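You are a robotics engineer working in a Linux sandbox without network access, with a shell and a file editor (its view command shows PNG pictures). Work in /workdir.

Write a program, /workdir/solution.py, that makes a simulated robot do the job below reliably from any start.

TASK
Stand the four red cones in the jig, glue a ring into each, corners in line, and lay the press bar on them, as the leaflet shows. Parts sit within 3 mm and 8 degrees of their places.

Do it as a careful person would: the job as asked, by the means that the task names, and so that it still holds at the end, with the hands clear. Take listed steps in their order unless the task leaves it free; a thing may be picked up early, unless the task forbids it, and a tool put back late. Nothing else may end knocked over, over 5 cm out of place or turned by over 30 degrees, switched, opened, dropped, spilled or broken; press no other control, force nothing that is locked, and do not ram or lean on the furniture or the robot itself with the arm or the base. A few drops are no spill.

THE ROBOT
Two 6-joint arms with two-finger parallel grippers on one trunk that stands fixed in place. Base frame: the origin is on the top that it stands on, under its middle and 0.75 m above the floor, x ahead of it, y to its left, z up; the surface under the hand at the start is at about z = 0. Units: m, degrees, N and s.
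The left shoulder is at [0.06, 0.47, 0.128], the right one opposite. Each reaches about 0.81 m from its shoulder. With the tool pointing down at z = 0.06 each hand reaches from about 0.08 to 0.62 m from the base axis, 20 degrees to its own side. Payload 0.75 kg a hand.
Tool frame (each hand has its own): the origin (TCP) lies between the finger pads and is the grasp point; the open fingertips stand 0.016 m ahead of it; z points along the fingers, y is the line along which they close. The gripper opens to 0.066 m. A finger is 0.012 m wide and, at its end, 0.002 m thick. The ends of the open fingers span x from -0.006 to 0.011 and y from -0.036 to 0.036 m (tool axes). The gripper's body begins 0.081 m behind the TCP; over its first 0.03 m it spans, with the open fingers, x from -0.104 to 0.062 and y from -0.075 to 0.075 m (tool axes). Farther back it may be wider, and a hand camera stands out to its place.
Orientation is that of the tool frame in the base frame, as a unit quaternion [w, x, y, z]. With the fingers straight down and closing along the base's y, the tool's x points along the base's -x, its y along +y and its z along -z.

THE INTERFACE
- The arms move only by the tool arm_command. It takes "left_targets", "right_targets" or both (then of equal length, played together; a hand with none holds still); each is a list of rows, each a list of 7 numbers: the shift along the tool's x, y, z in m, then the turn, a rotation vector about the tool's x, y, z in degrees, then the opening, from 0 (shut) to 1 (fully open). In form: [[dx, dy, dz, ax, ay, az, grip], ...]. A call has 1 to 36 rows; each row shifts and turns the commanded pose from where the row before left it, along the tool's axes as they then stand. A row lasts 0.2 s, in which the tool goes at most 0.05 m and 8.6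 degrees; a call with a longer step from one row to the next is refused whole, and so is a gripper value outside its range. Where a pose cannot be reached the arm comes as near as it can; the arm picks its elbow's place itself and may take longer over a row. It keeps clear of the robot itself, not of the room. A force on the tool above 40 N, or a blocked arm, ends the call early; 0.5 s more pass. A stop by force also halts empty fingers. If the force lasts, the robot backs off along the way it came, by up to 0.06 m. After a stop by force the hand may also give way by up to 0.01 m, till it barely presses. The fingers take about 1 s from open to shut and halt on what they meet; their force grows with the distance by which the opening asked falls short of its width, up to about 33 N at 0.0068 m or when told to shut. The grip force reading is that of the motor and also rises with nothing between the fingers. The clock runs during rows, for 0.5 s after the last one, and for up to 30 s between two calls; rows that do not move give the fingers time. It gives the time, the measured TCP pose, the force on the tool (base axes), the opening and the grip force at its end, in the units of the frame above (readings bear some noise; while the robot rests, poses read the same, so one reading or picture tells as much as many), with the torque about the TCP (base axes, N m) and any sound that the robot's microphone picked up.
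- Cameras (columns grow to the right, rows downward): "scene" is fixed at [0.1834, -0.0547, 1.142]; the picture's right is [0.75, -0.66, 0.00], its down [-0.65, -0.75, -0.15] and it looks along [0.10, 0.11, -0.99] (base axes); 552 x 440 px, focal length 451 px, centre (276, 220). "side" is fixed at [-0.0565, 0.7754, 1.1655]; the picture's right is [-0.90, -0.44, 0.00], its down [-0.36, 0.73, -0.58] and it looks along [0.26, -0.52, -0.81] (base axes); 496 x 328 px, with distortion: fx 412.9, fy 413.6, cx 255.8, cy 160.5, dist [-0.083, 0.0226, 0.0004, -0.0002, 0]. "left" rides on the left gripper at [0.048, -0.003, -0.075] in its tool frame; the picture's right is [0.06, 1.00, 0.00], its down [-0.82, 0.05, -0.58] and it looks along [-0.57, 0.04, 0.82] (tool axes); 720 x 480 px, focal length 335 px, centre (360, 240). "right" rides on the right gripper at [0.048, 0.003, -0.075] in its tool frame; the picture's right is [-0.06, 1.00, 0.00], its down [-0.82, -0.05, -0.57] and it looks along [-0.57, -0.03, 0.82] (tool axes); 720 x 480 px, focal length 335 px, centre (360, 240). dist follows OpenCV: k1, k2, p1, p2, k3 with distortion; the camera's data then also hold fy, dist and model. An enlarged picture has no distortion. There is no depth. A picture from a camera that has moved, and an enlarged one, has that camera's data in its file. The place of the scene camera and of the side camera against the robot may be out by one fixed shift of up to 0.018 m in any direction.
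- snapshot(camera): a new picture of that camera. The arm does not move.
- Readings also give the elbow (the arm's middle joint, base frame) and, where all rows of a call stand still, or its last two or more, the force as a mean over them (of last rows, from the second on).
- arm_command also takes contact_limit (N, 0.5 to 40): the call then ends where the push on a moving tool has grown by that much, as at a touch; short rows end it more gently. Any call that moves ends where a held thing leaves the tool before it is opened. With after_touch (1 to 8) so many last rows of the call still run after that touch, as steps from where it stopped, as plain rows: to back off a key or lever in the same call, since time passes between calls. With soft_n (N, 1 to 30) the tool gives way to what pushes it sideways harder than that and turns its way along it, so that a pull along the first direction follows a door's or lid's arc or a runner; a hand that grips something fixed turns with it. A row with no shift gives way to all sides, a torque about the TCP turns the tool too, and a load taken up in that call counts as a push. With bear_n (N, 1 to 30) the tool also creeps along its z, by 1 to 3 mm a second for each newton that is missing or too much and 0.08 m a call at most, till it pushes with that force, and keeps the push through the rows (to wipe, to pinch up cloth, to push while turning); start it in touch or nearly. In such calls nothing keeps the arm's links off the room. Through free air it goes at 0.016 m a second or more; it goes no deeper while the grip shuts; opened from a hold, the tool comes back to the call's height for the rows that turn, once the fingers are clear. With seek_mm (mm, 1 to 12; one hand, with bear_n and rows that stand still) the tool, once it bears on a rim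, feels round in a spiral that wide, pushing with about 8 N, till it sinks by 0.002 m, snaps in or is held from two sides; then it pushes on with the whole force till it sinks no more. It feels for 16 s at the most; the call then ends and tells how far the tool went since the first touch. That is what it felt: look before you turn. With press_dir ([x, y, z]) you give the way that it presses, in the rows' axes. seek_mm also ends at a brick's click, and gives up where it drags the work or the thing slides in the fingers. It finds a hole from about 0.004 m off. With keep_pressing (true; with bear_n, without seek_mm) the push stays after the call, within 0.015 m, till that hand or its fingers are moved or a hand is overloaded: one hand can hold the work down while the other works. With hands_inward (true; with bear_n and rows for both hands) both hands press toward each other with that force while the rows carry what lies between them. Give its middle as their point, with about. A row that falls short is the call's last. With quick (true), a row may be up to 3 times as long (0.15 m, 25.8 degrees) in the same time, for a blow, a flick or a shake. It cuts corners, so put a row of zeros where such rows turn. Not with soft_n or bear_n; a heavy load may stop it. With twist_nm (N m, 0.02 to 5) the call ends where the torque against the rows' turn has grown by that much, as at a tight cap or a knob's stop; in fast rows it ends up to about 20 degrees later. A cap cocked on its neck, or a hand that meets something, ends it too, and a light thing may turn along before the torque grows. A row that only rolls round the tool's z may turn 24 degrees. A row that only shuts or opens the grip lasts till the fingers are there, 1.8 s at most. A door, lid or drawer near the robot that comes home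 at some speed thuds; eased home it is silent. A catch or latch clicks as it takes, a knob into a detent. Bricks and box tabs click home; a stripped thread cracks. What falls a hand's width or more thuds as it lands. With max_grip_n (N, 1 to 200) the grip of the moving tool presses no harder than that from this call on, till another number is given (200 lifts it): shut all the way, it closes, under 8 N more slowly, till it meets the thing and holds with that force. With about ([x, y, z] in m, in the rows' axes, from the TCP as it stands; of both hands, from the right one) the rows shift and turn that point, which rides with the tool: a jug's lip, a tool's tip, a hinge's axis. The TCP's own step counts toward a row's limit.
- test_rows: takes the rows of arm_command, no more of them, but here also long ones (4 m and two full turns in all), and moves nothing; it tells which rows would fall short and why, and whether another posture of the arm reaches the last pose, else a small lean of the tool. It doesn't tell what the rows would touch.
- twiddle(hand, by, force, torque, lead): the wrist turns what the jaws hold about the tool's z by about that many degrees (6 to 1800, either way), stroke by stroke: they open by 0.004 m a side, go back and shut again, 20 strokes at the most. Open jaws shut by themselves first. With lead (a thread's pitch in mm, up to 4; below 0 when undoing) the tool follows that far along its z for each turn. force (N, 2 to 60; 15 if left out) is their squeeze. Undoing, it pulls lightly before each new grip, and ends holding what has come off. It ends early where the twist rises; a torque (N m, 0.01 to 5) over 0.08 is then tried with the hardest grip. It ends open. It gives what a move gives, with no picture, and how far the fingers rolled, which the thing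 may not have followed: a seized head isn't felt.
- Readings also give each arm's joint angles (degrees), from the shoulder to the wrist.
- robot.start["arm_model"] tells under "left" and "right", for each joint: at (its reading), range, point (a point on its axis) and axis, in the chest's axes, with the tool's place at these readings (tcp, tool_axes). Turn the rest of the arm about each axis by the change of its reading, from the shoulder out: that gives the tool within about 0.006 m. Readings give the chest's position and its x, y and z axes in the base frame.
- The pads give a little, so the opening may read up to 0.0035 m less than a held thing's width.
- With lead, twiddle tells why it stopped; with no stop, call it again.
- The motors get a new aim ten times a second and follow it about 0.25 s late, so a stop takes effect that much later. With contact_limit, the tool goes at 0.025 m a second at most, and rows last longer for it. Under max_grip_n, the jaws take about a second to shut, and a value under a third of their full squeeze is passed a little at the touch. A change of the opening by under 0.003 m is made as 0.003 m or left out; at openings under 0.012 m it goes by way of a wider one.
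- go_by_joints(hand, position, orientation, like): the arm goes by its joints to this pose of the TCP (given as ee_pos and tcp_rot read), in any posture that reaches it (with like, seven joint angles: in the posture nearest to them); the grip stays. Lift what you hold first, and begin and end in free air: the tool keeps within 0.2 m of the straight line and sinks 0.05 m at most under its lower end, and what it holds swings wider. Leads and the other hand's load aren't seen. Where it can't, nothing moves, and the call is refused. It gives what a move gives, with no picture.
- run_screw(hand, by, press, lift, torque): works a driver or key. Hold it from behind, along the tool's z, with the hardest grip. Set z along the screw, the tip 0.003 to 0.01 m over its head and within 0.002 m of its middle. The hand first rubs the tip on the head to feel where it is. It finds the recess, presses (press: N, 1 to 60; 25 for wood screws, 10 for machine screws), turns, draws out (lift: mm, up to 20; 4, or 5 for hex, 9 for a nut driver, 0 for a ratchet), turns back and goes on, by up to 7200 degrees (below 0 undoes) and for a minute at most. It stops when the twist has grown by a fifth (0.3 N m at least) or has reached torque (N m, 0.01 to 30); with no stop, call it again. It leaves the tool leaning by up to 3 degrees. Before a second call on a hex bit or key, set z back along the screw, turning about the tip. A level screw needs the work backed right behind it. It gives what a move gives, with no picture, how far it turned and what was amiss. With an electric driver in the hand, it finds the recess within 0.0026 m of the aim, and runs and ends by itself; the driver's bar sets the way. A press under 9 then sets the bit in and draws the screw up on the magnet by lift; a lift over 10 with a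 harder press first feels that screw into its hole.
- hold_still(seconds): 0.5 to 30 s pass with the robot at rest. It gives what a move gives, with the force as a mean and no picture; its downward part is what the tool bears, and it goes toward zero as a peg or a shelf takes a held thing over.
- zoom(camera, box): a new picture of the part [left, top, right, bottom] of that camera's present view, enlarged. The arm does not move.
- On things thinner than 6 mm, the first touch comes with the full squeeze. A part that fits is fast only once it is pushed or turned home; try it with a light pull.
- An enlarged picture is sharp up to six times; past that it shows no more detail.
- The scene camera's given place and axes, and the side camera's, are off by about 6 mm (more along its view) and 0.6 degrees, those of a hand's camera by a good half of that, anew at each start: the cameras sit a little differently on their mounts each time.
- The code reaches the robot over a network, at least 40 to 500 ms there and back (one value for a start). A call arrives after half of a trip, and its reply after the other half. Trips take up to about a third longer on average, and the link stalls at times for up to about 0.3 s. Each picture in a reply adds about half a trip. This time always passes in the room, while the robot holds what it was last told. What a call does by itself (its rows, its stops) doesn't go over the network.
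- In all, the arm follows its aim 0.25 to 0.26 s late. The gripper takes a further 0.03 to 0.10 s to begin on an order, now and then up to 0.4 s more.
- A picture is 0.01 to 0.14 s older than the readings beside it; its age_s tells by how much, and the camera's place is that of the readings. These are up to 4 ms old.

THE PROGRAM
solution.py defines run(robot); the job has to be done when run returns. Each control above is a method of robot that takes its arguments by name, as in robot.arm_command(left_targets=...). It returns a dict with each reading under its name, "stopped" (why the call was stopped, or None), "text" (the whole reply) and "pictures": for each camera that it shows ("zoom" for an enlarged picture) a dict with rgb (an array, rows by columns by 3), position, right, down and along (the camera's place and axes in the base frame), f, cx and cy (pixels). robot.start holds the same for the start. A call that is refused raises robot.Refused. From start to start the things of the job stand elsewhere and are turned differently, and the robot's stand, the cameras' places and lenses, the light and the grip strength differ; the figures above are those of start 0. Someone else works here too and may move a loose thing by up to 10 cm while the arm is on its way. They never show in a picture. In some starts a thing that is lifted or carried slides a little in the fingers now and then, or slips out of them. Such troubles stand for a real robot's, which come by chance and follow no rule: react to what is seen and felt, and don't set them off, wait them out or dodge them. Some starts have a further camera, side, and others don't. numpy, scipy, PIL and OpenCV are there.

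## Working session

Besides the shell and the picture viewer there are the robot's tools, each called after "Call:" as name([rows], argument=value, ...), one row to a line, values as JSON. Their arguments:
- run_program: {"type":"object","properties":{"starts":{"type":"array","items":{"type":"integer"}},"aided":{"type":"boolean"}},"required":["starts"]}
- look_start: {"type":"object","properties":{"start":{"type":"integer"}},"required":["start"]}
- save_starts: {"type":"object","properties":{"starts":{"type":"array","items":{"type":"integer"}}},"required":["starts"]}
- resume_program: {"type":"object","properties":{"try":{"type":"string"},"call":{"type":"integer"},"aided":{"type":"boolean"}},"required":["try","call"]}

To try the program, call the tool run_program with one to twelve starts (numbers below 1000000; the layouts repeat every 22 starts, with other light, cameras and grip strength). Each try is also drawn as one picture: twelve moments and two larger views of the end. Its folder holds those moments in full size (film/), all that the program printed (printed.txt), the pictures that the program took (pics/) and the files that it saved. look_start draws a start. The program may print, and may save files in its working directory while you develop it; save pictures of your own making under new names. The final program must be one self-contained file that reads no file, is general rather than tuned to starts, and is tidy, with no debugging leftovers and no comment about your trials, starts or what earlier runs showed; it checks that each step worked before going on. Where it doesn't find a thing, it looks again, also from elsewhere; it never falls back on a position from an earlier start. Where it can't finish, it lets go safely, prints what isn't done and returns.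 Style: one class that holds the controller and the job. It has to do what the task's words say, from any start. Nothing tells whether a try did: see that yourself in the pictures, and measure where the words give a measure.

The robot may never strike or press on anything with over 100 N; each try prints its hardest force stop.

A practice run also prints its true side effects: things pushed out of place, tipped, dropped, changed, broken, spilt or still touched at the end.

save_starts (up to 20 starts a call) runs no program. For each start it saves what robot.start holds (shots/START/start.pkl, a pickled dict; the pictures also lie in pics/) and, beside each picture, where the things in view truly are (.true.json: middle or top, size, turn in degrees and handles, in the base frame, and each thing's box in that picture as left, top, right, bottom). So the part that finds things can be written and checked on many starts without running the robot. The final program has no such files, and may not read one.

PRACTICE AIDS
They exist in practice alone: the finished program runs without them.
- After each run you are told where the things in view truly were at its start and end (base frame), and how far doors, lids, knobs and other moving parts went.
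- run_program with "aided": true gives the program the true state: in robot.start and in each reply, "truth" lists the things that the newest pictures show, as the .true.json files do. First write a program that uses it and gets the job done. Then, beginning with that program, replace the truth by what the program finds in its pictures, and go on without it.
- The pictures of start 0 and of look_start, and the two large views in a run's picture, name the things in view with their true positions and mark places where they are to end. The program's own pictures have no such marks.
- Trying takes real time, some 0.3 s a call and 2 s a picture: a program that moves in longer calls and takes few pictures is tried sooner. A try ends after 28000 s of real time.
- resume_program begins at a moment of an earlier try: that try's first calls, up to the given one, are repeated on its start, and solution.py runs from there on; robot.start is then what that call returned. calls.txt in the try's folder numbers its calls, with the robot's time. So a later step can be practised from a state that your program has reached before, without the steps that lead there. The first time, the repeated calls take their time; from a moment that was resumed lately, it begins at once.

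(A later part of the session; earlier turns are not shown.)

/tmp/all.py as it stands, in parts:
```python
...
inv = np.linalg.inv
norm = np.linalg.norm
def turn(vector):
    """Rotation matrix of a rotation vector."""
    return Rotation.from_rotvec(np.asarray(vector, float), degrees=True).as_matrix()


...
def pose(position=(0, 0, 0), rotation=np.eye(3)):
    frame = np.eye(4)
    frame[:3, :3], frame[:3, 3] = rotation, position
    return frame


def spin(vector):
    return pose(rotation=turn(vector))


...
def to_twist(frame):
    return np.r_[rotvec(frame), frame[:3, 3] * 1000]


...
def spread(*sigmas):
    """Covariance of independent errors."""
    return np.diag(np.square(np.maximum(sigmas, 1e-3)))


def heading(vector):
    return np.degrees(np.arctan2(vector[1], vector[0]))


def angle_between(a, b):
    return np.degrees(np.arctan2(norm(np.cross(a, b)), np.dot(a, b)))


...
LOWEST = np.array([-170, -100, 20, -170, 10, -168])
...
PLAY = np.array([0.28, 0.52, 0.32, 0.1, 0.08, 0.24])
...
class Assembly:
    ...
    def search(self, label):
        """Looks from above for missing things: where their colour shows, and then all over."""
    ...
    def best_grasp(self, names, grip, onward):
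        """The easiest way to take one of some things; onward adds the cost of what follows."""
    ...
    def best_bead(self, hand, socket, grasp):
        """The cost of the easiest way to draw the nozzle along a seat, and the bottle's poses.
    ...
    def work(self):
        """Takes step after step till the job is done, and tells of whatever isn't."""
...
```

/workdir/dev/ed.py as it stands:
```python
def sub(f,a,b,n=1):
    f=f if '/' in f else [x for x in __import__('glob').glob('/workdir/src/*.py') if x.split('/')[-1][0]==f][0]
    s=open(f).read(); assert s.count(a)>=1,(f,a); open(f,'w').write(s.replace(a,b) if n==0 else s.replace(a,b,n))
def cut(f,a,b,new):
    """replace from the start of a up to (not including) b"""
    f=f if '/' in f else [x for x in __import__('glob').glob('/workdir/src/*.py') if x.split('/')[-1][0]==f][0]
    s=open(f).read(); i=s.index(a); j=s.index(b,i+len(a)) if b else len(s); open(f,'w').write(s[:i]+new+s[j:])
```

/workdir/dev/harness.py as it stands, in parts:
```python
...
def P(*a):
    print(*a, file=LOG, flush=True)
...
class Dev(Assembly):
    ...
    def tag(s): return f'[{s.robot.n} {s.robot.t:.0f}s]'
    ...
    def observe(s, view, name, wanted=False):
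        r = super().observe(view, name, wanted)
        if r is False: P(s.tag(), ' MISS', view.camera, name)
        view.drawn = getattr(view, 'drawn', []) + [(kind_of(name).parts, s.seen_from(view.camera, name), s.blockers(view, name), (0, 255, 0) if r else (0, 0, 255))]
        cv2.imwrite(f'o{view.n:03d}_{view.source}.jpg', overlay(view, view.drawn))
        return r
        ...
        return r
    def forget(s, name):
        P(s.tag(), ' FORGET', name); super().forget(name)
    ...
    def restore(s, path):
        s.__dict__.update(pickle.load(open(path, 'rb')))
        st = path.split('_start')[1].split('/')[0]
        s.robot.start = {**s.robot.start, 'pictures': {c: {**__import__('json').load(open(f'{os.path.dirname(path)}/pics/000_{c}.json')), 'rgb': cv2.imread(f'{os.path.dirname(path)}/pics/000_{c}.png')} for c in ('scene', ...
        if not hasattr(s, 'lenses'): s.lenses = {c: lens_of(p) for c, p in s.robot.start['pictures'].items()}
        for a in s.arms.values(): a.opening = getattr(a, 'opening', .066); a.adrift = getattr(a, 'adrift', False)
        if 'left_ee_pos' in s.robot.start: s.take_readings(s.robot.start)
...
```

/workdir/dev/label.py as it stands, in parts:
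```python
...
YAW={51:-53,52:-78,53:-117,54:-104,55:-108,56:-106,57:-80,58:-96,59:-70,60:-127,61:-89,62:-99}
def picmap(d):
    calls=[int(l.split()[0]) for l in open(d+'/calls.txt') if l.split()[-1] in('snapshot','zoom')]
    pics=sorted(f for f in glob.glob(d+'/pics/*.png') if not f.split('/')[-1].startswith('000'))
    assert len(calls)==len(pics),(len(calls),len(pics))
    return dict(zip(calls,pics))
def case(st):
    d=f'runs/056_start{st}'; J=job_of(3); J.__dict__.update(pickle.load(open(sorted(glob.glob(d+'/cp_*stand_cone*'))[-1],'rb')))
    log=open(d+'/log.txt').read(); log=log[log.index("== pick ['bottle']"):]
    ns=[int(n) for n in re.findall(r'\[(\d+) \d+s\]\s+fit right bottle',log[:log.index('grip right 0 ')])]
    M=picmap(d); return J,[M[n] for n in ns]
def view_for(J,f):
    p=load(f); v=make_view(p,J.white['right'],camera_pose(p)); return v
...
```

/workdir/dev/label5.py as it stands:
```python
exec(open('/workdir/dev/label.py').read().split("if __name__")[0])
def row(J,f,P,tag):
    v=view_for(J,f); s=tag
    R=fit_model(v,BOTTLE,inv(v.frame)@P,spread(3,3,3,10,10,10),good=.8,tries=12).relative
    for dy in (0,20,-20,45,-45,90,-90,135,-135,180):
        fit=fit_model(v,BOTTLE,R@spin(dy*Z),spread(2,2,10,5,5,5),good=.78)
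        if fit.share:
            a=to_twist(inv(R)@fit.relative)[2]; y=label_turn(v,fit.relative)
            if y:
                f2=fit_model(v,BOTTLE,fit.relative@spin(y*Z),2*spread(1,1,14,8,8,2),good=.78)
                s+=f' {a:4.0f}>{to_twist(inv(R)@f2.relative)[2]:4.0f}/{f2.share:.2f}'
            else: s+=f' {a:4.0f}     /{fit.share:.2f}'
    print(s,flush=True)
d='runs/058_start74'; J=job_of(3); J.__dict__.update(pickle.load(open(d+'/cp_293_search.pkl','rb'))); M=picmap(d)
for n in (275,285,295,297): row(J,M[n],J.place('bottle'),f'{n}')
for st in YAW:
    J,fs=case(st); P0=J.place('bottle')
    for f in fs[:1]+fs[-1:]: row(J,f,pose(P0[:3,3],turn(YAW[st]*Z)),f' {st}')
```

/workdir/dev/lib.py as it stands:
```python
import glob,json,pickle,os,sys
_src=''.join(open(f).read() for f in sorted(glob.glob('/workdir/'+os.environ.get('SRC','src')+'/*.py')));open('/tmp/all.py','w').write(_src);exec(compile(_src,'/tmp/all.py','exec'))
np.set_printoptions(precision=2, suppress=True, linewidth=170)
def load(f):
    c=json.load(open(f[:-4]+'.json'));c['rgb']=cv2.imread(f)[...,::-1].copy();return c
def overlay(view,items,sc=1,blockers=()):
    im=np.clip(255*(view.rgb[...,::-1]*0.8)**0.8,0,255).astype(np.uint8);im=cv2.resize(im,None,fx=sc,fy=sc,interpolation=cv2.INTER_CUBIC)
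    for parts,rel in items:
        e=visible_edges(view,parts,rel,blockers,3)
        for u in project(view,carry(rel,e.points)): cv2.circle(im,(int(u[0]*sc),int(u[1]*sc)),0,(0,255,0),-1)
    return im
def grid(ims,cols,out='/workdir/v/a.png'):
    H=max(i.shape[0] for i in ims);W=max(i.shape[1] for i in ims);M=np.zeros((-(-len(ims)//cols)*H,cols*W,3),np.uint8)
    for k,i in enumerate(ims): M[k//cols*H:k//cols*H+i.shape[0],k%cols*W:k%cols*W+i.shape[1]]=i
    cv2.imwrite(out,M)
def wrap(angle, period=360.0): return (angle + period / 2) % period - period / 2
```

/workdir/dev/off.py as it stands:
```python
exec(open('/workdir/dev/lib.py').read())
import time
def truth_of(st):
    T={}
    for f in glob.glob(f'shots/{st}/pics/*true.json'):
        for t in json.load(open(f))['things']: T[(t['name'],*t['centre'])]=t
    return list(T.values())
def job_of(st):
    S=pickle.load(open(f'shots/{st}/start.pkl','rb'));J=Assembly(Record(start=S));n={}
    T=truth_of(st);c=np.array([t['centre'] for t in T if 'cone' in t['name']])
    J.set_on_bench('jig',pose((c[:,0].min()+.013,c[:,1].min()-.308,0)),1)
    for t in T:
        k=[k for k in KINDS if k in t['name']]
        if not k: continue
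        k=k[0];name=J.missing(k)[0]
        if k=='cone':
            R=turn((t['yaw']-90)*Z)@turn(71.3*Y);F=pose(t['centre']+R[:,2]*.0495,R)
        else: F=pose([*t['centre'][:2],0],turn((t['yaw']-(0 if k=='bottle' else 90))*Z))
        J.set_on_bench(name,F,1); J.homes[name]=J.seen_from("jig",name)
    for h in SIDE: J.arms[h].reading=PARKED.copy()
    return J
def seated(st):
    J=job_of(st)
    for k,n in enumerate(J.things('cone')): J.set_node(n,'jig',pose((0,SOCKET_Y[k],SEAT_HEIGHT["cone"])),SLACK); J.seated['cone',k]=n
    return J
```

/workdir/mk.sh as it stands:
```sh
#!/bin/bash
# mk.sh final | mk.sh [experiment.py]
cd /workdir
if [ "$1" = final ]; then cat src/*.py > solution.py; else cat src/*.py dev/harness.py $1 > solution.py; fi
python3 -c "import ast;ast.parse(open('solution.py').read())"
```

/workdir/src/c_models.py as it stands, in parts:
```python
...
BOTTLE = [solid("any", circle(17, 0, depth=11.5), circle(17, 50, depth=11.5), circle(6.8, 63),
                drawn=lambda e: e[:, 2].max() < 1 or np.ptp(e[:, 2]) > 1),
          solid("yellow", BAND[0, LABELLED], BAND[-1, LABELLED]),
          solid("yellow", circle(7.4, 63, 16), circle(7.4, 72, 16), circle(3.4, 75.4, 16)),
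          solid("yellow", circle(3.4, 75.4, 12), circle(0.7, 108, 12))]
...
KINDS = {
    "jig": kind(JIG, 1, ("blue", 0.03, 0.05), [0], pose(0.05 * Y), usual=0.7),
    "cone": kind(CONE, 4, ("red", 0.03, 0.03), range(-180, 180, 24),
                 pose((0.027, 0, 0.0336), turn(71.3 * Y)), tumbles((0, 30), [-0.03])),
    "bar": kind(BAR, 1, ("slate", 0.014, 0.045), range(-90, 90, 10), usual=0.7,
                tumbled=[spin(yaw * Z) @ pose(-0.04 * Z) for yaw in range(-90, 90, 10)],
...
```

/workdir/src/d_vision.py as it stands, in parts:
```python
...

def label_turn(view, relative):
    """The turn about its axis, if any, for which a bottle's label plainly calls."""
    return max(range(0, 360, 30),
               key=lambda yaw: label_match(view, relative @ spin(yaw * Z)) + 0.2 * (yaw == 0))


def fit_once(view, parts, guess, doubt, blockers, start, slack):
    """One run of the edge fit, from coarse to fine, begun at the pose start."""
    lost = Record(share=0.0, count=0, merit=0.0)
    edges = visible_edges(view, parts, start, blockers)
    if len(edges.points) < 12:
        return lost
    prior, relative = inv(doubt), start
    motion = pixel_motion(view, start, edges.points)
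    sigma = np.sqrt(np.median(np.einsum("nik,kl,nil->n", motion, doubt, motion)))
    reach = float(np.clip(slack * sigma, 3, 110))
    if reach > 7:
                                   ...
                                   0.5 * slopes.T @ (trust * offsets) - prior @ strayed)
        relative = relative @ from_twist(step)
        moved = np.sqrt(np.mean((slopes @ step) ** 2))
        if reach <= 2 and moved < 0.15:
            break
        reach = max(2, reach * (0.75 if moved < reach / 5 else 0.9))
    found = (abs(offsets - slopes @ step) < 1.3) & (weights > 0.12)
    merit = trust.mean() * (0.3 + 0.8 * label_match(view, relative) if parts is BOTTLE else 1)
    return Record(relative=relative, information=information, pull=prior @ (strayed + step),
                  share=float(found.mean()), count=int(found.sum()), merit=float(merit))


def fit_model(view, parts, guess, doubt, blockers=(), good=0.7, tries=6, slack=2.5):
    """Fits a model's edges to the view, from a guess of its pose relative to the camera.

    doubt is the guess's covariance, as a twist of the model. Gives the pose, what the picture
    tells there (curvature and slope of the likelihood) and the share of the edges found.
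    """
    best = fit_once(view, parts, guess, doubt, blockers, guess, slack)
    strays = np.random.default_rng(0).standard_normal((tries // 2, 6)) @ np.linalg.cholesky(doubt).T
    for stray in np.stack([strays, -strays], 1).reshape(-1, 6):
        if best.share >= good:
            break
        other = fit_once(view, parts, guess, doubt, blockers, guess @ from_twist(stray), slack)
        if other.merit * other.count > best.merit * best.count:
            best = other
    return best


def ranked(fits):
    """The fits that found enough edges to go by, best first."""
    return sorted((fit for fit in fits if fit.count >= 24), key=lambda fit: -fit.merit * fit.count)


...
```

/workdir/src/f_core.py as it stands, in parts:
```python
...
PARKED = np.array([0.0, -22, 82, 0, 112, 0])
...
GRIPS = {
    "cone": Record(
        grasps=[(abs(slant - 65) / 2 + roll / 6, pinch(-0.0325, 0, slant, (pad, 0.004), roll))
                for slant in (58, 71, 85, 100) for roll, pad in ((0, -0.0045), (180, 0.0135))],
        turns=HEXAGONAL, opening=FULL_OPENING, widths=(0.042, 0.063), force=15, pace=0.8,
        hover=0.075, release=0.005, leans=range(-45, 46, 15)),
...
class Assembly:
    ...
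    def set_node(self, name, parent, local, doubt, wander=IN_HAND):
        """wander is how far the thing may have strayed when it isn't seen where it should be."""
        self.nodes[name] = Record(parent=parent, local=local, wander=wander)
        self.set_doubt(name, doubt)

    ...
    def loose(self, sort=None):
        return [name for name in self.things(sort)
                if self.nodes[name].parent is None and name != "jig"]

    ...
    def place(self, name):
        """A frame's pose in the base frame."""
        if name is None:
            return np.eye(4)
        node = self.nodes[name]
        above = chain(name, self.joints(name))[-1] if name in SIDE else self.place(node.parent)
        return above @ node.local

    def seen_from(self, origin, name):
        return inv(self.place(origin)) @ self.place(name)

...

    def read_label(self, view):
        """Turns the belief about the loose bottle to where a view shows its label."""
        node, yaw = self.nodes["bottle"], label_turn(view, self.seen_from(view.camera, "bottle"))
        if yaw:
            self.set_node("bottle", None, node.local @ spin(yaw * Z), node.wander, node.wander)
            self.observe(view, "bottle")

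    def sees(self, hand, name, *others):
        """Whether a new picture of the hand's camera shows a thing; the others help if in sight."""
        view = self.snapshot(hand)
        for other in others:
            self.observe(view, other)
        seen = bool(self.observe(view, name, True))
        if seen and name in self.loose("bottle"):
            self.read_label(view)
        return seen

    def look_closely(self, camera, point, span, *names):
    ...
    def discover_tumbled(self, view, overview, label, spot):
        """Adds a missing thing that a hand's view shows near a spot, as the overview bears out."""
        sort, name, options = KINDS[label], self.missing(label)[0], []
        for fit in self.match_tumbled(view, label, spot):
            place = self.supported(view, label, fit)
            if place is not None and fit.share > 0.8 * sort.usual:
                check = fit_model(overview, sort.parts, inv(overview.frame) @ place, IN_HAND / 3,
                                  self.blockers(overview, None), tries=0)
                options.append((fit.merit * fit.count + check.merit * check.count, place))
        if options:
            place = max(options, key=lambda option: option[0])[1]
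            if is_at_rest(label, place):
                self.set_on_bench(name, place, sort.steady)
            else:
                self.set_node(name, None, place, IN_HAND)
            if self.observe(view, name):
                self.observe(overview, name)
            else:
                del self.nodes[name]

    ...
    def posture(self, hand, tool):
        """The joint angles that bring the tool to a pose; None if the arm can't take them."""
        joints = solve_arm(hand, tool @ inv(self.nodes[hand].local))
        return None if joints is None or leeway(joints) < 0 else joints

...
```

```bash
cd /workdir; sed -i 's|s+=f. {a:4.0f}>{to_twist(inv(R)@f2.relative)\[2\]:4.0f}/{f2.share:.2f}.|b=to_twist(inv(R)@f2.relative)[2]; print(tag,f"{a:5.0f} {b:5.0f}  sh {fit.share:.2f} {f2.share:.2f}  mc {fit.merit*fit.count:.0f} {f2.merit*f2.count:.0f}  lm {label_match(v,fit.relative):.2f} {label_match(v,f2.relative):.2f}") if abs(a)<60 or abs(b)>30 or f2.share<fit.share else 0|; s|    print(s,flush=True)|    pass|' dev/label5.py; OMP_NUM_THREADS=1 python3 dev/label5.py
```

```text
275    44   -45  sh 0.55 0.58  mc 8 11  lm 0.58 0.89
275    90   -61  sh 0.47 0.56  mc 4 11  lm 0.23 0.88
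275   135   -48  sh 0.50 0.62  mc 3 11  lm 0.15 0.88
275   180   -59  sh 0.55 0.58  mc 7 11  lm 0.38 0.89
285    47   -42  sh 0.56 0.53  mc 7 11  lm 0.54 0.88
285    90   -61  sh 0.50 0.62  mc 4 12  lm 0.23 0.88
285   136   -46  sh 0.54 0.63  mc 4 12  lm 0.15 0.88
285   179   -60  sh 0.57 0.57  mc 8 13  lm 0.37 0.88
295    18    -3  sh 0.69 0.81  mc 22 30  lm 0.66 0.88
295    45   -75  sh 0.62 0.68  mc 15 29  lm 0.38 0.93
297    15   -61  sh 0.61 0.60  mc 20 25  lm 0.64 0.80
297    42   -94  sh 0.56 0.58  mc 13 25  lm 0.39 0.91
297   136   -58  sh 0.53 0.58  mc 11 25  lm 0.30 0.90
 52  -172   -32  sh 0.56 0.63  mc 16 22  lm 0.51 0.71
 53  -173  -147  sh 0.51 0.57  mc 14 16  lm 0.50 0.67
 54    49   -10  sh 0.56 0.64  mc 12 24  lm 0.64 0.95
 54   177   -80  sh 0.56 0.68  mc 10 23  lm 0.27 0.95
 55    29    -2  sh 0.76 0.91  mc 29 52  lm 0.64 0.95
 55    64  -138  sh 0.40 0.59  mc 7 24  lm 0.33 0.78
 55  -152  -134  sh 0.63 0.60  mc 23 25  lm 0.72 0.77
 56   -40    -2  sh 0.65 0.61  mc 17 45  lm 0.62 0.94
 56  -173    -2  sh 0.70 0.69  mc 24 46  lm 0.50 0.95
 57    21    -0  sh 0.67 0.82  mc 34 76  lm 0.72 0.95
 57    38    -1  sh 0.53 0.81  mc 17 75  lm 0.51 0.95
 58   -43     0  sh 0.80 0.85  mc 27 57  lm 0.63 0.94
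 58   -52     1  sh 0.85 0.95  mc 24 66  lm 0.52 0.94
 62    49  -100  sh 0.56 0.72  mc 12 29  lm 0.53 0.95
 62   169   -80  sh 0.54 0.56  mc 12 26  lm 0.26 0.95
```

```bash
cd /workdir; cat > dev/label6.py <<'EOF'
exec(open('/workdir/dev/label.py').read().split("if __name__")[0])
def row(J,f,P,tag):
    v=view_for(J,f); s=tag
    R=fit_model(v,BOTTLE,inv(v.frame)@P,spread(3,3,3,10,10,10),good=.8,tries=12).relative
    t=time.process_time()
    for dy in range(-165,180,30):
        fit=fit_model(v,BOTTLE,R@spin(dy*Z),spread(.5,.5,14,3,3,1),tries=0)
        if fit.share: s+=f' {to_twist(inv(R)@fit.relative)[2]:4.0f}/{fit.merit*fit.count:<3.0f}'
    print(s,f'{time.process_time()-t:.1f}',flush=True)
d='runs/058_start74'; J=job_of(3); J.__dict__.update(pickle.load(open(d+'/cp_293_search.pkl','rb'))); M=picmap(d)
for n in (275,285,293,295,297): row(J,M[n],J.place('bottle'),f'{n}')
for st in YAW:
    J,fs=case(st); P0=J.place('bottle')
    for f in fs[:1]+fs[-1:]: row(J,f,pose(P0[:3,3],turn(YAW[st]*Z)),f' {st}')
EOF
OMP_NUM_THREADS=1 python3 dev/label6.py
```

```text
275 -169/7   -135/10  -103/10   -76/11   -49/10   -11/12    10/11    44/7     78/5    105/4    132/3    165/5   0.3
285 -173/8   -139/9   -104/12   -76/11   -44/12    -9/14     5/14    41/8     76/6    105/4    136/4    172/7   0.3
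293 -167/8   -138/8   -103/7    -68/8    -45/9     -7/17     8/16    42/11    77/11   106/10   131/6    169/6   0.2
295 -170/23  -137/23  -109/24   -70/23   -39/22    -1/28     1/25    43/13    73/10   123/10   126/11   173/17  0.3
297 -173/22  -145/27  -112/23   -65/21    -9/25    -2/24     1/25    36/14    67/11   115/10   138/11   177/18  0.3
 51 -178/18  -143/14  -118/13   -73/15   -28/22    -2/68    -1/68    -0/65    75/26    90/18   137/12   140/12  0.2
 51 -168/19  -133/22  -133/21   -76/17   -40/26    -1/81    -0/83    48/43    64/18   108/15   138/15   178/19  0.5
 52 -172/20  -158/19  -106/18   -28/27   -26/29   -25/28    -1/58    -1/58    74/9    111/14   160/14   165/15  0.4
 52 -165/17  -160/18  -110/19   -40/19   -20/26   -19/30    -0/64     5/33    66/8    113/12   129/11   166/12  0.5
 53 -168/11  -150/11  -104/9    -73/10   -20/12    -1/38    -0/37     0/37    38/7    117/9    119/9    172/10  0.4
 53 -172/12  -163/13  -104/10   -72/11   -37/9    -22/22     0/51     0/51    77/5    116/10   130/7    169/10  0.5
 54  179/9   -173/9    -82/20   -78/19   -57/23    -5/25    -1/25     5/24    85/9    102/7    125/7    173/9   0.3
 54  179/13  -179/13   -92/29   -79/23    -4/40    -1/39     0/38     1/39    79/15    89/12   176/13   179/14  0.6
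 55 -171/21  -143/22  -130/18   -74/20    -2/46    -1/44     0/41    27/29    40/19   128/11   130/12  -179/18  0.3
 55 -165/15  -141/24  -137/25   -77/22   -48/19    -0/57    17/29    25/26    40/20   128/12   129/12   178/16  0.5
 56 -170/20  -168/19   -64/20   -63/21   -62/20    -1/52    -1/49    -0/50    78/11   114/12   119/11  -179/14  0.3
 56 -174/16  -173/15   -75/17   -73/15   -51/12    -1/45     0/52     0/50    91/12    99/11   124/5   -176/18  0.5
 57 -169/20  -161/20  -140/22   -72/22    -1/60   -13/33    -1/58    -0/57    64/10   122/14   123/15   176/18  0.3
 57  180/19  -135/28  -130/31   -80/28   -10/25    -7/38    -0/76    22/32    45/19   128/16   128/16   179/19  0.5
 58 -176/23  -174/21   -48/21   -46/20   -45/20     0/57     0/57     0/57    91/14    94/13   138/9   -178/22  0.3
 58 -175/24  -175/24   -80/20   -61/16   -61/16     0/68     0/67     0/67    86/14   104/14   119/12  -179/17  0.4
 59 -174/20  -162/19  -109/19   -26/22   -26/23   -24/23    -1/58    -0/59    65/8    112/13   164/15   167/15  0.3
 59 -174/19  -153/23  -109/29   -80/30   -12/45   -12/45    -0/67    18/28    79/12   120/18   119/17   169/15  0.5
 60 -179/11  -174/10  -102/14   -40/27   -33/32    -5/37     1/35     6/31    80/12   140/9    146/10   175/11  0.4
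 60  178/12  -178/11  -108/12   -34/37   -23/41   -10/48    -3/44     1/41    81/12   146/11   157/11   169/12  0.5
 61 -174/20  -153/17  -106/18   -73/20   -19/28   -19/28    -0/61    -0/63    65/8    117/13   118/14   172/16  0.3
 61 -172/20  -168/18   -98/20   -73/24   -19/32   -10/50    -0/65     6/44    82/8    118/14   118/15   169/14  0.5
 62  177/13  -126/12  -106/22   -90/21    -9/29    -5/29    -2/29    51/11    73/10    88/7    162/8    176/13  0.3
 62  179/18  -117/24   -93/18   -79/35   -70/31    -3/48    -2/47    65/17    66/17   105/9    109/9    179/17  0.5
```

```bash
cd /workdir; cat > /tmp/e2.py <<'EOF'
exec(open('/workdir/dev/ed.py').read())
cut('d','def label_turn(view, relative):','def fit_once','')
sub('d','lost = Record(share=0.0, count=0, merit=0.0)','lost = Record(share=0.0, count=0, merit=0.0, worth=0.0)')
sub('d','''    return Record(relative=relative, information=information, pull=prior @ (strayed + step),
                  share=float(found.mean()), count=int(found.sum()), merit=float(merit))''','''    return Record(relative=relative, information=information, pull=prior @ (strayed + step),
                  share=found.mean(), count=found.sum(), merit=merit, worth=merit * found.sum())''')
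sub('d','if other.merit * other.count > best.merit * best.count:','if other.worth > best.worth:')
sub('d','key=lambda fit: -fit.merit * fit.count)','key=lambda fit: -fit.worth)')
sub('f','options.append((fit.merit * fit.count + check.merit * check.count, place))','options.append((fit.worth + check.worth, place))')
cut('f','    def read_label(self, view):','    def sees(','''    def read_label(self, view):
        """Turns the belief about the loose bottle if it plainly fits better so; tells whether."""
        node, guess = self.nodes["bottle"], self.seen_from(view.camera, "bottle")
        blockers, doubt = self.blockers(view, "bottle"), spread(0.5, 0.5, 14, 3, 3, 1)
        fits = [fit_model(view, BOTTLE, guess @ spin(yaw * Z), doubt, blockers, tries=0)
                for yaw in range(0, 360, 30)]
        best = max(fits, key=lambda fit: fit.worth)
        if best.worth < 1.3 * fits[0].worth or best.share < 0.9 * KINDS["bottle"].usual:
            return False
        yaw = heading((inv(guess) @ best.relative)[:, 0])
        self.set_node("bottle", None, node.local @ spin(yaw * Z), node.wander, node.wander)
        return True

''')
sub('f','''        seen = bool(self.observe(view, name, True))
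        if seen and name in self.loose("bottle"):
            self.read_label(view)
        return seen
''','''        seen = self.observe(view, name, True)
        if name in self.loose("bottle") and self.read_label(view):
            seen = self.observe(view, name, True)
        return bool(seen)
''')
sub('/workdir/dev/harness.py','''    def forget(s, name):''','''    def read_label(s, view):
        a = s.place('bottle'); r = super().read_label(view)
        if r: P(s.tag(), ' LABEL turned', to_twist(inv(a) @ s.place('bottle')).round())
        return r
    def forget(s, name):''')
EOF
python3 /tmp/e2.py
cat > dev/x18.py <<'EOF'
def main(job):
    job.restore('/workdir/runs/058_start74/cp_265_recover.pkl')
    job.work()
EOF
./mk.sh dev/x18.py; sed -n 262,268p runs/058_start74/calls.txt; ./lg 058_start81 190 | grep -n -B14 -A3 "something is in"
```

```text
262 486.0 s hold_still
263 487.7 s hold_still
264 489.6 s arm_command
265 494.5 s arm_command
266 494.6 s snapshot
267 495.0 s snapshot
268 495.5 s snapshot
433-[181 298s] == lay_bead ['right', 3]
434-[181 298s] bead r s3 c385 az180 t55 h26 cpu 1.1
435-[181 298s] route 74 gap 23 cpu 0.2
436-[182 305s] r q [86. 43. 56. -62. 60. -73.] dq [79.8 18.4 -60.1 -130.2 -20.7 66.5] e [-0.14 0.55 -0.22 0.59 0.26 -0.09] flip [0 1 0 0 -1 0] mm [1.1 -0.5 -6.3] w 20.3
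437-[183 305s] fit right bottle sh 0.73 n 142 odd 2 d [-0. -0.1 -0.6 -0.2 0.2 -0.] local [-149.7 2.1 99.2 41.4 -1.1 19.4] 
438-[184 305s] fit scene jig sh 0.93 n 111 odd 1 d [0. -0. 0. 0. 0. -0.] local 
439-[184 305s] fit scene cone 3 sh 1.00 n 45 odd 0 d [0. 0. -0. 0.1 -0. -0.1] local [0.1 0. -120.4 0.1 49.8 116.4] 
440-[184 305s] fit scene bottle sh 0.86 n 48 odd 2 d [0. 0.1 -0.1 2.3 -0.3 3.5] local [-149.7 2.1 99.1 41.5 -1. 17.7] 
441-[185 309s] r q [84. 58. 28. -58. 65. -85.] dq [-1.2 15.8 -27.8 4.9 5.2 -12.1] e [-0.11 -0.27 0.27 -0.33 0.08 -0.04] flip [-1 0 0 1 1 -1] mm [1.9 -1.3 2.1] w 20.3
442-[185 309s] AT bottle [-10.78 22.18 10.55] rot [25.92 -123.18 -13.49] miss 3.6 F [-1.0, -13.3, -1.0]
443-[186 310s] r q [84. 59. 30. -58. 64. -84.] dq [0.2 0. 0.2 0.2 -0.2 0.3] e [-0.07 0.48 1.46 -0.22 -0.6 0.75] flip [1 0 1 0 -1 1] mm [0.5 -0.2 -14.4] w 20.3
444-[186 310s] AT bottle [-12.95 22.14 -5.62] rot [25.55 -122.64 -12.47] miss 15.1 F [0.5, 11.6, 0.0]
445-[187 311s] r q [85. 58. 24. -57. 66. -87.] dq [0.1 -0.5 -1.4 0.2 0.6 -0.7] e [0.11 0.31 -4.16 0.53 1.29 -1.81] flip [0 -1 -1 0 1 -1] mm [-0.5 1.2 21.9] w 20.3
446-[187 311s] AT bottle [-13.44 25.6 30.16] rot [27.07 -123.14 -15.47] miss 23.1 F [0.5, 6.0, 1.2]
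447:[187 311s] !! TROUBLE something is in the right hand's way
448-[187 311s] == recover []
449-[189 314s] r q [85. 55. 26. -57. 66. -86.] dq [0. -4.1 0. 0. 0. 0.] e [0.02 0.82 0.95 -0.25 -0.11 0.42] flip [0 0 0 0 0 0] mm [0.2 1.1 -15.3] w 20.3
450-[189 314s] rest right bottle c37 [-0. -0. 1. 0. -2. 0.] cpu 0.0
```

Call:
resume_program(try="058_start74", call=265)

```text
start 74: the program ran to its end; ended at 902 s after 163 calls; force stops 0; side effects: none; picture: runs/059_start74/film.png
truly, at the start (base frame, m): red cone middle [0.27, 0.284, 0.018], turned 95.0 degrees; cream ring middle [0.05, -0.282, 0.008], turned 156.0 degrees; red cone middle [0.27, 0.396, 0.018], turned 86.0 degrees; cream ring middle [0.186, -0.378, 0.008], turned 74.0 degrees; red cone middle [0.4, 0.286, 0.018], turned 84.0 degrees; cream ring middle [0.083, -0.131, 0.008], turned 151.0 degrees; red cone middle [0.4, 0.394, 0.018], turned 93.0 degrees; cream ring middle [0.522, -0.343, 0.008], turned 0.0 degrees; press bar middle [0.409, -0.02, 0.024], turned -99.0 degrees; gel glue bottle middle [0.364, -0.342, 0.054], turned -78.0 degrees
truly, at the end (base frame, m): red cone middle [0.283, 0.12, 0.067], turned 90.0 degrees; cream ring middle [0.283, -0.08, 0.109], turned 30.0 degrees; red cone middle [0.283, -0.08, 0.067], turned -30.0 degrees; cream ring middle [0.283, -0.18, 0.109], turned 151.0 degrees; red cone middle [0.283, 0.02, 0.067], turned -30.0 degrees; cream ring middle [0.283, 0.02, 0.109], turned 90.0 degrees; red cone middle [0.283, -0.18, 0.067], turned -30.0 degrees; cream ring middle [0.282, 0.12, 0.109], turned 30.0 degrees; press bar middle [0.283, -0.03, 0.141], turned -90.0 degrees; gel glue bottle middle [0.363, -0.34, 0.054],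 turned -73.0 degrees
Trouble: the bar slipped out of the fingers
```

```bash
cd /workdir; ./lg 059_start74 170 | grep -E "FOUND|FORGET|TROUBLE|TUMBLE|SEAT|LABEL|MISS|==" | head -50; cat > /tmp/el.py <<'EOF'
import re,glob,numpy as np
rows=[]
for d in sorted(glob.glob('/workdir/runs/05[678]_start*')):
    step=''
    for l in open(d+'/log.txt'):
        if '==' in l: step=l.split('==')[1].strip()
        m=re.search(r'\] ([lr]) q \[(.*?)\] dq \[(.*?)\] e \[(.*?)\].*mm \[(.*?)\]',l)
        if m:
            q,dq,e,mm=[np.array(m.group(k).split(),float) for k in (2,3,4,5)]
            rows.append((q[2],np.linalg.norm(mm),abs(dq).max(),d[-11:],step))
for lo,hi in ((0,28),(28,32),(32,36),(36,40),(40,45),(45,50),(50,60),(60,90),(90,180)):
    r=[x for x in rows if lo<=x[0]<hi and x[2]<10]
    if r: e=np.array([x[1] for x in r]); print(lo,hi,len(r),'med %.1f p90 %.1f max %.1f'%(np.median(e),np.percentile(e,90),e.max()), sorted({(x[3][-2:],x[4][:20]) for x in r}) if hi<=45 else '')
EOF
python3 /tmp/el.py
```

```text
[3 496s] == search ['bottle']
[7 500s] TUMBLE bottle [350. -336.] ['0.63/37/0.24/t7', '0.60/35/0.25/t8', '0.64/37/0.23/t6', '0.60/35/0.23/t8'] cpu 30.3
[7 500s] MISS right camera bottle
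[11 535s] TUMBLE bottle [350. -336.] ['0.72/42/0.28/t13', '0.74/43/0.26/t13', '0.68/38/0.28/t3', '0.78/45/0.23/t12'] cpu 28.1
[11 535s] MISS right camera bottle
[15 569s] TUMBLE bottle [322. -336.] ['0.70/69/0.35/t2', '0.73/73/0.29/t1', '0.66/65/0.27/t4', '0.69/65/0.25/t2'] cpu 27.3
[15 569s] FOUND bottle [350.96 -337.43 54.] on jig [72.69 -304.64 55.24] tilt 0 head -89 rest True
[15 569s] == put_back ['bottle', 0]
[15 569s] == pick ['bottle']
[28 625s] == set_down ['right']
[32 632s] MISS scene camera bottle
[33 632s] == glue_ring [0]
[33 632s] == pick ['bottle']
[45 668s] == lay_bead ['right', 0]
[56 692s] == set_down ['right']
[58 697s] == pick ['ring']
[75 723s] MISS right camera cone 2
[75 723s] MISS right camera ring 2
[75 723s] MISS right camera ring 4
[75 723s] SEAT ring 3 [-0.7 1. 0.8 -0.6 -0.2 1.4] True
[76 723s] MISS scene camera bottle
[77 723s] == lay_bar []
[77 723s] == pick ['bar']
[91 746s] FORGET bar
[91 746s] !! TROUBLE the bar slipped out of the fingers
[91 746s] == recover []
[96 754s] MISS scene camera bottle
[97 754s] == search ['bar']
[101 759s] TUMBLE bar [402. 4.] ['0.82/116/0.35/t11', '0.82/116/0.35/t11', '0.81/115/0.35/t11', '0.81/115/0.35/t11'] cpu 11.4
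[101 759s] TUMBLE bar [478. -8.] ['0.69/101/0.27/t5', '0.63/94/0.28/t1', '0.69/105/0.25/t11', '0.81/71/0.32/t74'] cpu 6.0
[101 759s] TUMBLE bar [370. -72.] ['0.79/112/0.29/t11', '0.77/112/0.29/t8', '0.68/79/0.23/t13', '0.67/82/0.22/t12'] cpu 7.7
[105 794s] TUMBLE bar [406. -40.] ['0.81/113/0.31/t4', '0.79/107/0.33/t5', '0.79/108/0.32/t5', '0.79/107/0.33/t5'] cpu 11.3
[109 813s] TUMBLE bar [402. -4.] ['0.73/176/0.25/t7', '0.72/173/0.25/t7', '0.72/173/0.25/t7', '0.72/173/0.25/t7'] cpu 9.7
[109 813s] FOUND bar [405.83 -19.45 17.22] on jig [127.33 13.03 17.36] tilt 7 head 178 rest False
[109 813s] == put_back ['bar', 0]
[109 813s] == pick ['bar']
[122 843s] MISS left camera jig
[122 843s] == set_down ['left']
[126 853s] == lay_bar []
[126 853s] == pick ['bar']
[145 875s] MISS scene camera bar
[161 894s] MISS left camera cone 1
[161 894s] MISS left camera ring 4
[161 894s] SEAT bar [-2. -0.4 -0.1 -0.1 -1.4 0.1] True
[161 894s] == recover []
0 28 7 med 8.4 p90 18.0 max 21.9 [('59', "lay_bead ['right', 3"), ('81', "lay_bead ['right', 3"), ('81', 'recover []')]
28 32 15 med 4.0 p90 10.2 max 14.4 [('59', "lay_bead ['right', 3"), ('81', "lay_bead ['right', 3")]
32 36 9 med 3.2 p90 5.1 max 10.3 [('57', "pick ['ring']"), ('59', "lay_bead ['right', 3"), ('81', "lay_bead ['right', 3")]
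36 40 13 med 2.5 p90 7.5 max 7.8 [('65', "pick ['ring']"), ('71', "pick ['cone']"), ('75', "pick ['ring']"), ('79', "pick ['ring']"), ('81', "lay_bead ['right', 2"), ('81', "lay_bead ['right', 3")]
40 45 46 med 2.6 p90 6.1 max 9.0 [('57', "pick ['cone']"), ('57', "pick ['ring']"), ('61', "pick ['cone']"), ('63', "pick ['cone']"), ('65', "pick ['cone']"), ('65', "pick ['ring']"), ('66', "pick ['cone']"), ('67', "lay_bead ['right', 3"), ('67', "pick ['ring']"), ('68', "pick ['cone']"), ('71', "pick ['cone']"), ('72', "lay_bead ['right', 3"), ('79', "lay_bead ['right', 3"), ('79', "pick ['ring']"), ('80', "pick ['ring']"), ('83', "pick ['cone']"), ('85', "pick ['cone']")]
45 50 75 med 2.6 p90 6.0 max 10.6 
50 60 196 med 2.8 p90 7.7 max 20.4 
60 90 1026 med 2.1 p90 4.6 max 23.3 
90 180 2133 med 1.6 p90 3.2 max 12.9 
```

```bash
cd /workdir; cat > /tmp/sag.py <<'EOF'
exec(open('/workdir/dev/lib.py').read())
for d in sys.argv[1:]:
  print(d, [l[:60] for l in open(f'runs/{d}/log.txt') if 'TROUBLE' in l])
  for f in sorted(glob.glob(f'runs/{d}/cp_*')):
    S=pickle.load(open(f,'rb'))
    for h,a in S['arms'].items():
        if abs(a.reading-PARKED).max()<6: print(' ',f.split('/')[-1][3:-4].ljust(16),h[0],'cmd-read',(a.command-a.reading-PLAY*a.lean).round(1),'mm',((a.commanded_tool-a.tool)[:3,3]*1e3).round(1))
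EOF
python3 /tmp/sag.py 058_start81 058_start83 058_start74 | awk '!s[$2 $4 $5 $6 $7 $8]++' | head -60
```

```text
058_start81 ['[45 58s] !! TROUBLE the cone 1 slipped out of the fingers\n', "[187 311s] !! TROUBLE something is in the right hand's way\n"]
  030_prepare      l cmd-read [-0.9  0.4  0.   0.5 -0.5 -0.7] mm [ 0.8 -0.5  2.3]
  030_prepare      r cmd-read [ 0.4  0.5 -0.8 -0.3  0.2  0.3] mm [-0.4 -0.9  5.4]
  043_pick         r cmd-read [ 0.5  0.7 -0.5 -0.2  0.1  0.4] mm [ 0.7 -0.3  3.1]
  048_recover      l cmd-read [ 0.1  0.2 -0.8  0.1  0.5  0.2] mm [-2.6  1.8  6.5]
  048_recover      r cmd-read [ 0.4  0.8 -0.6 -0.2  0.4  0.4] mm [ 0.4 -0.5  3.2]
  069_pick         r cmd-read [ 0.4  0.8 -0.5 -0.2  0.3  0.5] mm [ 0.8 -0.6  2.6]
  075_put_back     l cmd-read [-0.5  0.1 -0.4  0.4 -0.1 -0.1] mm [-1.1  0.   5. ]
  086_pick         r cmd-read [ 0.4  0.9 -0.5 -0.2  0.3  0.5] mm [ 0.8 -0.6  2.5]
  181_pick         l cmd-read [-0.1 -0.3 -0.   0.1 -0.2  0.2] mm [1.7 0.8 0.8]
  194_recover      l cmd-read [-0.2 -0.4  0.2  0.1 -0.2  0.1] mm [1.2 0.2 0.4]
  194_recover      r cmd-read [ 0.1  0.  -0.6 -0.6  0.3  0.4] mm [-2.6 -0.9  6.3]
  208_pick         l cmd-read [-0.4 -0.5  0.2  0.2 -0.3  0.3] mm [ 1.1 -0.   0.5]
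  254_glue_ring    l cmd-read [-0.4 -0.5  0.3  0.2 -0.3  0.2] mm [ 0.9 -0.1  0.4]
  293_pick         l cmd-read [-0.5 -0.4  0.   0.4 -0.1  0.2] mm [ 1.  -0.2  0.9]
  303_glue_ring    l cmd-read [-0.5 -0.4  0.1  0.4 -0.2  0.2] mm [ 1.1 -0.2  0.8]
  404_pick         l cmd-read [-0.6 -0.3  0.1  0.4 -0.   0.2] mm [ 0.8 -0.2  0.4]
  437_lay_bar      l cmd-read [-0.5 -0.4  0.2  0.4 -0.1  0.2] mm [ 0.7 -0.1  0.1]
  439_recover      l cmd-read [-0.5 -0.3  0.1  0.4  0.   0.2] mm [ 0.7 -0.1  0.1]
  439_recover      r cmd-read [ 1.   0.5 -1.1 -0.6  0.2  0.9] mm [-0.2  0.4  7.3]
058_start83 ['[210 430s] !! TROUBLE the ring 2 slipped out of the fingers\n']
  031_prepare      l cmd-read [ 0.2  0.2  0.7 -0.1 -0.3  0.4] mm [-0.8  1.8 -0.5]
  031_prepare      r cmd-read [-0.  -0.  -0.2 -0.1 -0.  -0.2] mm [-2.2 -2.   4.8]
  043_pick         r cmd-read [ 0.3  0.1  0.2 -0.1 -0.1  0.1] mm [-1.6 -0.6  2.2]
  056_stand_cone   r cmd-read [ 0.3  0.3  0.2 -0.  -0.1  0.1] mm [-1.  -0.4  1.4]
  071_pick         r cmd-read [ 0.3  0.3  0.3 -0.  -0.1  0.1] mm [-0.7 -0.2  0.8]
  080_stand_cone   r cmd-read [ 0.4  0.3  0.3 -0.  -0.1  0.1] mm [-0.6 -0.1  0.7]
  093_pick         r cmd-read [ 0.4  0.4  0.3 -0.  -0.2  0.1] mm [-0.5 -0.1  0.6]
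  114_pick         r cmd-read [ 0.4  0.4  0.4 -0.  -0.2  0.2] mm [-0.4  0.   0.5]
  136_pick         l cmd-read [-0.2 -0.  -0.2  0.2 -0.2  0.1] mm [2.8 0.6 0.9]
  159_pick         l cmd-read [-0.2 -0.1  0.   0.2 -0.2  0.1] mm [ 2.6  0.5 -0.1]
  183_pick         l cmd-read [-0.2 -0.2  0.1  0.2 -0.3  0.2] mm [ 2.5  0.5 -0. ]
  213_recover      r cmd-read [ 0.6 -0.4  0.  -0.8 -0.3  0.4] mm [ 1.7 -1.5  0.8]
  237_put_back     r cmd-read [ 0.3 -0.3  0.4 -0.7 -0.7 -0.2] mm [-1.5 -0.3  3.1]
  387_pick         l cmd-read [-0.3 -0.1 -0.1  0.2 -0.1  0.3] mm [2.3 0.4 0.5]
  410_lay_bar      l cmd-read [-0.3 -0.  -0.2  0.2  0.   0.3] mm [2.4 0.4 0.5]
  412_recover      r cmd-read [ 0.4 -0.4  0.7 -0.3 -0.6  0.1] mm [-3.2 -0.8 -1.3]
058_start74 ['[262 486s] !! TROUBLE the bottle slipped out of the fingers\n', "[326 718s] !! TROUBLE the bottle doesn't stay in one place\n", "[391 981s] !! TROUBLE the bottle doesn't stay in one place\n", "[406 1042s] !! TROUBLE the bottle doesn't show in the hand\n", '[472 1177s] !! TROUBLE the bar slipped out of the fingers\n']
  029_prepare      l cmd-read [-0.3  0.3  0.   0.1 -0.1  0.1] mm [-0.5  0.7  2.4]
  029_prepare      r cmd-read [-0.2  0.2 -0.4  0.1  0.1 -0.4] mm [-1.5 -1.8  5.2]
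  040_pick         r cmd-read [-0.   0.3 -0.   0.1  0.  -0.2] mm [-1.3 -1.3  2.7]
  048_stand_cone   r cmd-read [ 0.   0.4  0.1  0.2  0.  -0.3] mm [-0.7 -0.8  1.5]
  062_pick         r cmd-read [ 0.1  0.4  0.2  0.2 -0.1 -0.2] mm [-0.6 -0.6  1.1]
  084_pick         r cmd-read [ 0.1  0.4  0.3  0.2 -0.1 -0.2] mm [-0.3 -0.4  0.4]
  092_stand_cone   r cmd-read [ 0.2  0.4  0.3  0.2 -0.1 -0.2] mm [-0.2 -0.3  0.3]
  111_stand_cone   r cmd-read [ 0.2  0.5  0.3  0.1 -0.1 -0. ] mm [-0.1 -0.3  0.2]
  125_pick         l cmd-read [-0.7  0.2  0.1  0.6 -0.2 -0.4] mm [-0.9  0.1  2.5]
  151_pick         l cmd-read [-0.9  0.5  0.1  0.7 -0.1 -0.6] mm [ 0.1 -0.5  1.1]
  160_glue_ring    l cmd-read [-0.9  0.6  0.   0.7  0.  -0.6] mm [ 0.2 -0.5  1. ]
  174_pick         l cmd-read [-0.8  0.6  0.1  0.7 -0.  -0.5] mm [ 0.1 -0.4  0.8]
  217_pick         l cmd-read [-0.9  0.6  0.1  0.7 -0.  -0.7] mm [ 0.2 -0.4  0.7]
  265_recover      r cmd-read [ 0.5  0.4 -0.5 -0.4  0.2  0.1] mm [-0.9  1.3  4.5]
  283_search       l cmd-read [-0.8  0.7  0.   0.7  0.2 -0.6] mm [ 0.1 -0.2  0.6]
  293_search       l cmd-read [-0.7  0.6  0.2  0.5 -0.1 -0.6] mm [ 0.4 -0.3  0.3]
  306_search       l cmd-read [-0.7  0.4  0.3  0.5 -0.2 -0.6] mm [-0.  -0.3  0.4]
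  328_recover      r cmd-read [ 0.3  0.5 -0.5 -0.3 -0.  -0.3] mm [ 0.5 -1.3  4.3]
  342_search       l cmd-read [-0.6  0.4  0.3  0.5 -0.2 -0.5] mm [ 0.1 -0.1  0.8]
  352_search       l cmd-read [-0.6  0.4  0.3  0.5 -0.3 -0.6] mm [ 0.2 -0.   0.6]
  393_recover      r cmd-read [ 0.6  0.3 -0.3 -0.4 -0.2  0.3] mm [-0.1  0.1  3.9]
  413_recover      l cmd-read [-0.9  0.6  0.1  0.8 -0.  -0.7] mm [ 0.3 -0.1  0.7]
```

```bash
cd /workdir; ls runs/058_start81 | grep cp_ | tr '\n' ' '; ./lg 058_start81 170 | grep -E "bead|grasp right bottle|GLUE|AT bottle" | head -60; cat > /tmp/st.py <<'EOF'
exec(open('/workdir/dev/off.py').read())
f=[f for f in sorted(glob.glob('runs/058_start81/cp_*stand_cone*'))][-1]
for low in (20,26,30,34):
    LOWEST[2]=low
    J=job_of(3); J.__dict__.update(pickle.load(open(f,'rb')))
    try:
        h,n,g=J.best_grasp(['bottle'],GRIPS['bottle'],lambda hand,_,grasp:J.best_bead(hand,3,grasp)[0])
        c,b=J.best_bead(h,3,g); q=np.array([J.posture(h,t) for t in J.place('jig')@b@g])
        print(low,h,round(c),len(b),'tilt',angle_between(b[0][:3,2],-Z).round(),'slant',angle_between(g[:3,2],-Z).round(),'elbow',q[:,2].round())
    except RuntimeError as e: print(low,e)
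print(J.place('jig')[:3,3])
EOF
OMP_NUM_THREADS=1 python3 /tmp/st.py
```

```text
cp_030_prepare.pkl cp_043_pick.pkl cp_048_recover.pkl cp_059_search.pkl cp_069_pick.pkl cp_075_put_back.pkl cp_086_pick.pkl cp_096_stand_cone.pkl cp_117_pick.pkl cp_126_stand_cone.pkl cp_140_pick.pkl cp_148_stand_cone.pkl cp_159_pick.pkl cp_167_stand_cone.pkl cp_181_pick.pkl cp_194_recover.pkl cp_208_pick.pkl cp_244_pick.pkl cp_254_glue_ring.pkl cp_267_pick.pkl cp_293_pick.pkl cp_303_glue_ring.pkl cp_316_pick.pkl cp_339_pick.pkl cp_347_glue_ring.pkl cp_358_pick.pkl cp_381_pick.pkl cp_391_glue_ring.pkl cp_404_pick.pkl cp_437_lay_bar.pkl cp_439_recover.pkl [170 259s] bead r s3 c579 az180 t55 h23 cpu 1.1
[170 259s] bead r s3 c463 az180 t55 h26 cpu 1.1
[170 259s] bead r s3 c715 az180 t55 h20 cpu 0.9
[170 259s] bead r s3 c463 az180 t55 h26 cpu 1.0
[170 259s] bead r s3 c579 az180 t55 h23 cpu 1.0
[170 259s] bead r s3 c715 az180 t55 h20 cpu 0.9
[170 259s] bead r s3 c331 az180 t45 h27 cpu 1.0
[170 259s] bead r s3 c331 az180 t45 h27 cpu 1.0
[170 259s] bead r s3 c537 az180 t55 h23 cpu 1.0
[170 259s] bead r s3 c431 az180 t55 h26 cpu 1.0
[170 259s] bead r s3 c431 az180 t55 h26 cpu 1.1
[170 259s] bead r s3 c652 az-150 t45 h30 cpu 1.0
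[170 259s] bead r s3 c537 az180 t55 h23 cpu 1.0
[170 259s] bead r s3 c652 az-150 t45 h30 cpu 1.0
[170 259s] grasp right bottle [377.38 -253.87 0.01] head 113 slant 68 on thing 68 at 48 tips 34 cpu 15.0
[180 298s] AT bottle [139.78 -118.73 21.23] rot [0.23 -0.18 -72.62] miss 1.1 F [-0.1, -0.3, -3.5]
[181 298s] == lay_bead ['right', 3]
[181 298s] bead r s3 c385 az180 t55 h26 cpu 1.1
[185 309s] AT bottle [-10.78 22.18 10.55] rot [25.92 -123.18 -13.49] miss 3.6 F [-1.0, -13.3, -1.0]
[186 310s] AT bottle [-12.95 22.14 -5.62] rot [25.55 -122.64 -12.47] miss 15.1 F [0.5, 11.6, 0.0]
[187 311s] AT bottle [-13.44 25.6 30.16] rot [27.07 -123.14 -15.47] miss 23.1 F [0.5, 6.0, 1.2]
[192 322s] AT bottle [139.68 -118.95 -6.96] rot [0.13 0.58 -71.96] miss 3.2 F [-4.8, -0.4, 4.7]
[198 329s] bead r s3 c653 az180 t45 h22 cpu 1.2
[198 329s] bead r s3 c457 az180 t25 h45 cpu 1.3
[198 329s] bead r s3 c457 az180 t25 h45 cpu 1.3
[198 329s] bead r s3 c696 az180 t55 h20 cpu 1.2
[198 329s] bead r s3 c653 az180 t45 h22 cpu 1.3
[198 329s] bead r s3 c696 az180 t55 h20 cpu 1.1
[198 329s] bead r s3 c305 az180 t45 h27 cpu 1.3
[198 329s] bead r s3 c305 az180 t45 h27 cpu 1.3
[198 329s] bead r s3 c458 az180 t35 h45 cpu 1.3
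[198 329s] bead r s3 c622 az-150 t45 h30 cpu 1.3
[198 329s] bead r s3 c458 az180 t35 h45 cpu 1.4
[198 329s] bead r s3 c624 az-150 t45 h30 cpu 1.2
[198 329s] bead r s3 c622 az-150 t45 h30 cpu 1.3
[198 329s] grasp right bottle [376.93 -254.56 0.01] head 110 slant 74 on thing 74 at 48 tips 35 cpu 17.4
[207 365s] AT bottle [140.31 -119.25 20.89] rot [-0.47 0.08 -72.91] miss 1.7 F [4.3, 0.3, -3.8]
[208 365s] == lay_bead ['right', 3]
[208 365s] bead r s3 c287 az180 t45 h26 cpu 1.1
[212 375s] AT bottle [-11.5 22.29 7.4] rot [26.06 -132.95 -10.4] miss 2.4 F [-1.1, -14.2, -1.0]
[213 376s] AT bottle [-12.42 23.61 8.57] rot [26.46 -133.05 -11.41] miss 1.1 F [-0.4, -6.3, 0.5]
[216 381s] AT bottle [-13.48 24.28 10.45] rot [26.42 -132.75 -11.22] miss 2.3 F [0.4, -3.1, 2.4]
[217 382s] AT bottle [-13.51 21.75 -1.58] rot [25.86 -132.68 -9.51] miss 11.1 F [0.5, 15.2, -0.4]
[218 383s] AT bottle [-12.49 22.98 12.36] rot [26.04 -133.09 -10.8] miss 4.1 F [0.0, -0.2, -2.5]
[219 384s] AT bottle [-12.94 23.05 5.33] rot [25.99 -132.92 -10.88] miss 3.4 F [1.1, 16.2, -0.2]
[220 385s] AT bottle [-12.91 22.63 5.3] rot [26.08 -133.05 -10.23] miss 3.6 F [0.0, 5.8, -1.8]
[223 389s] AT bottle [-12.38 22.95 10.38] rot [26.06 -132.74 -11.46] miss 2.4 F [-0.1, -7.7, -1.3]
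[224 390s] AT bottle [-13.34 23.85 8.48] rot [26.75 -132.99 -10.49] miss 1.5 F [0.8, -0.5, -1.0]
[227 392s] AT bottle [-14.2 23.21 -0.59] rot [26.24 -132.63 -11.65] miss 4.1 F [-0.4, -0.3, 0.8]
[228 394s] AT bottle [-13.19 22.72 -1.53] rot [26.32 -133.29 -10.81] miss 3.4 F [-0.2, -7.9, 0.9]
[229 400s] AT bottle [13.75 -25.12 -0.71] rot [26.48 -133.02 -11.16] miss 5.1 F [-1.4, -9.7, 0.0]
[232 406s] GLUE 3 area 237 pic 232
[233 410s] AT bottle [141.19 -113.19 -7.21] rot [-0.08 0.53 -72.22] miss 2.7 F [-6.7, -1.0, 7.6]
[258 442s] bead r s2 c350 az-30 t35 h150 cpu 2.0
[258 442s] bead r s2 c243 az-30 t25 h150 cpu 1.7
[258 442s] bead r s2 c244 az-30 t25 h150 cpu 1.6
[258 442s] bead r s2 c414 az180 t55 h-0 cpu 1.9
[258 442s] bead r s2 c351 az-30 t35 h150 cpu 2.1
[258 442s] bead r s2 c414 az180 t55 h-0 cpu 2.0
[258 442s] bead r s2 c198 az-30 t25 h150 cpu 1.7
20 right 463 6 tilt 55.0 slant 68.0 elbow [34. 42. 51. 59. 63. 65.]
26 right 484 7 tilt 25.0 slant 68.0 elbow [72. 70. 73. 77. 82. 87. 90.]
30 right 484 7 tilt 25.0 slant 68.0 elbow [72. 70. 73. 77. 82. 87. 90.]
34 right 484 7 tilt 25.0 slant 68.0 elbow [72. 70. 73. 77. 82. 87. 90.]
[0.24 0.02 0.  ]
```

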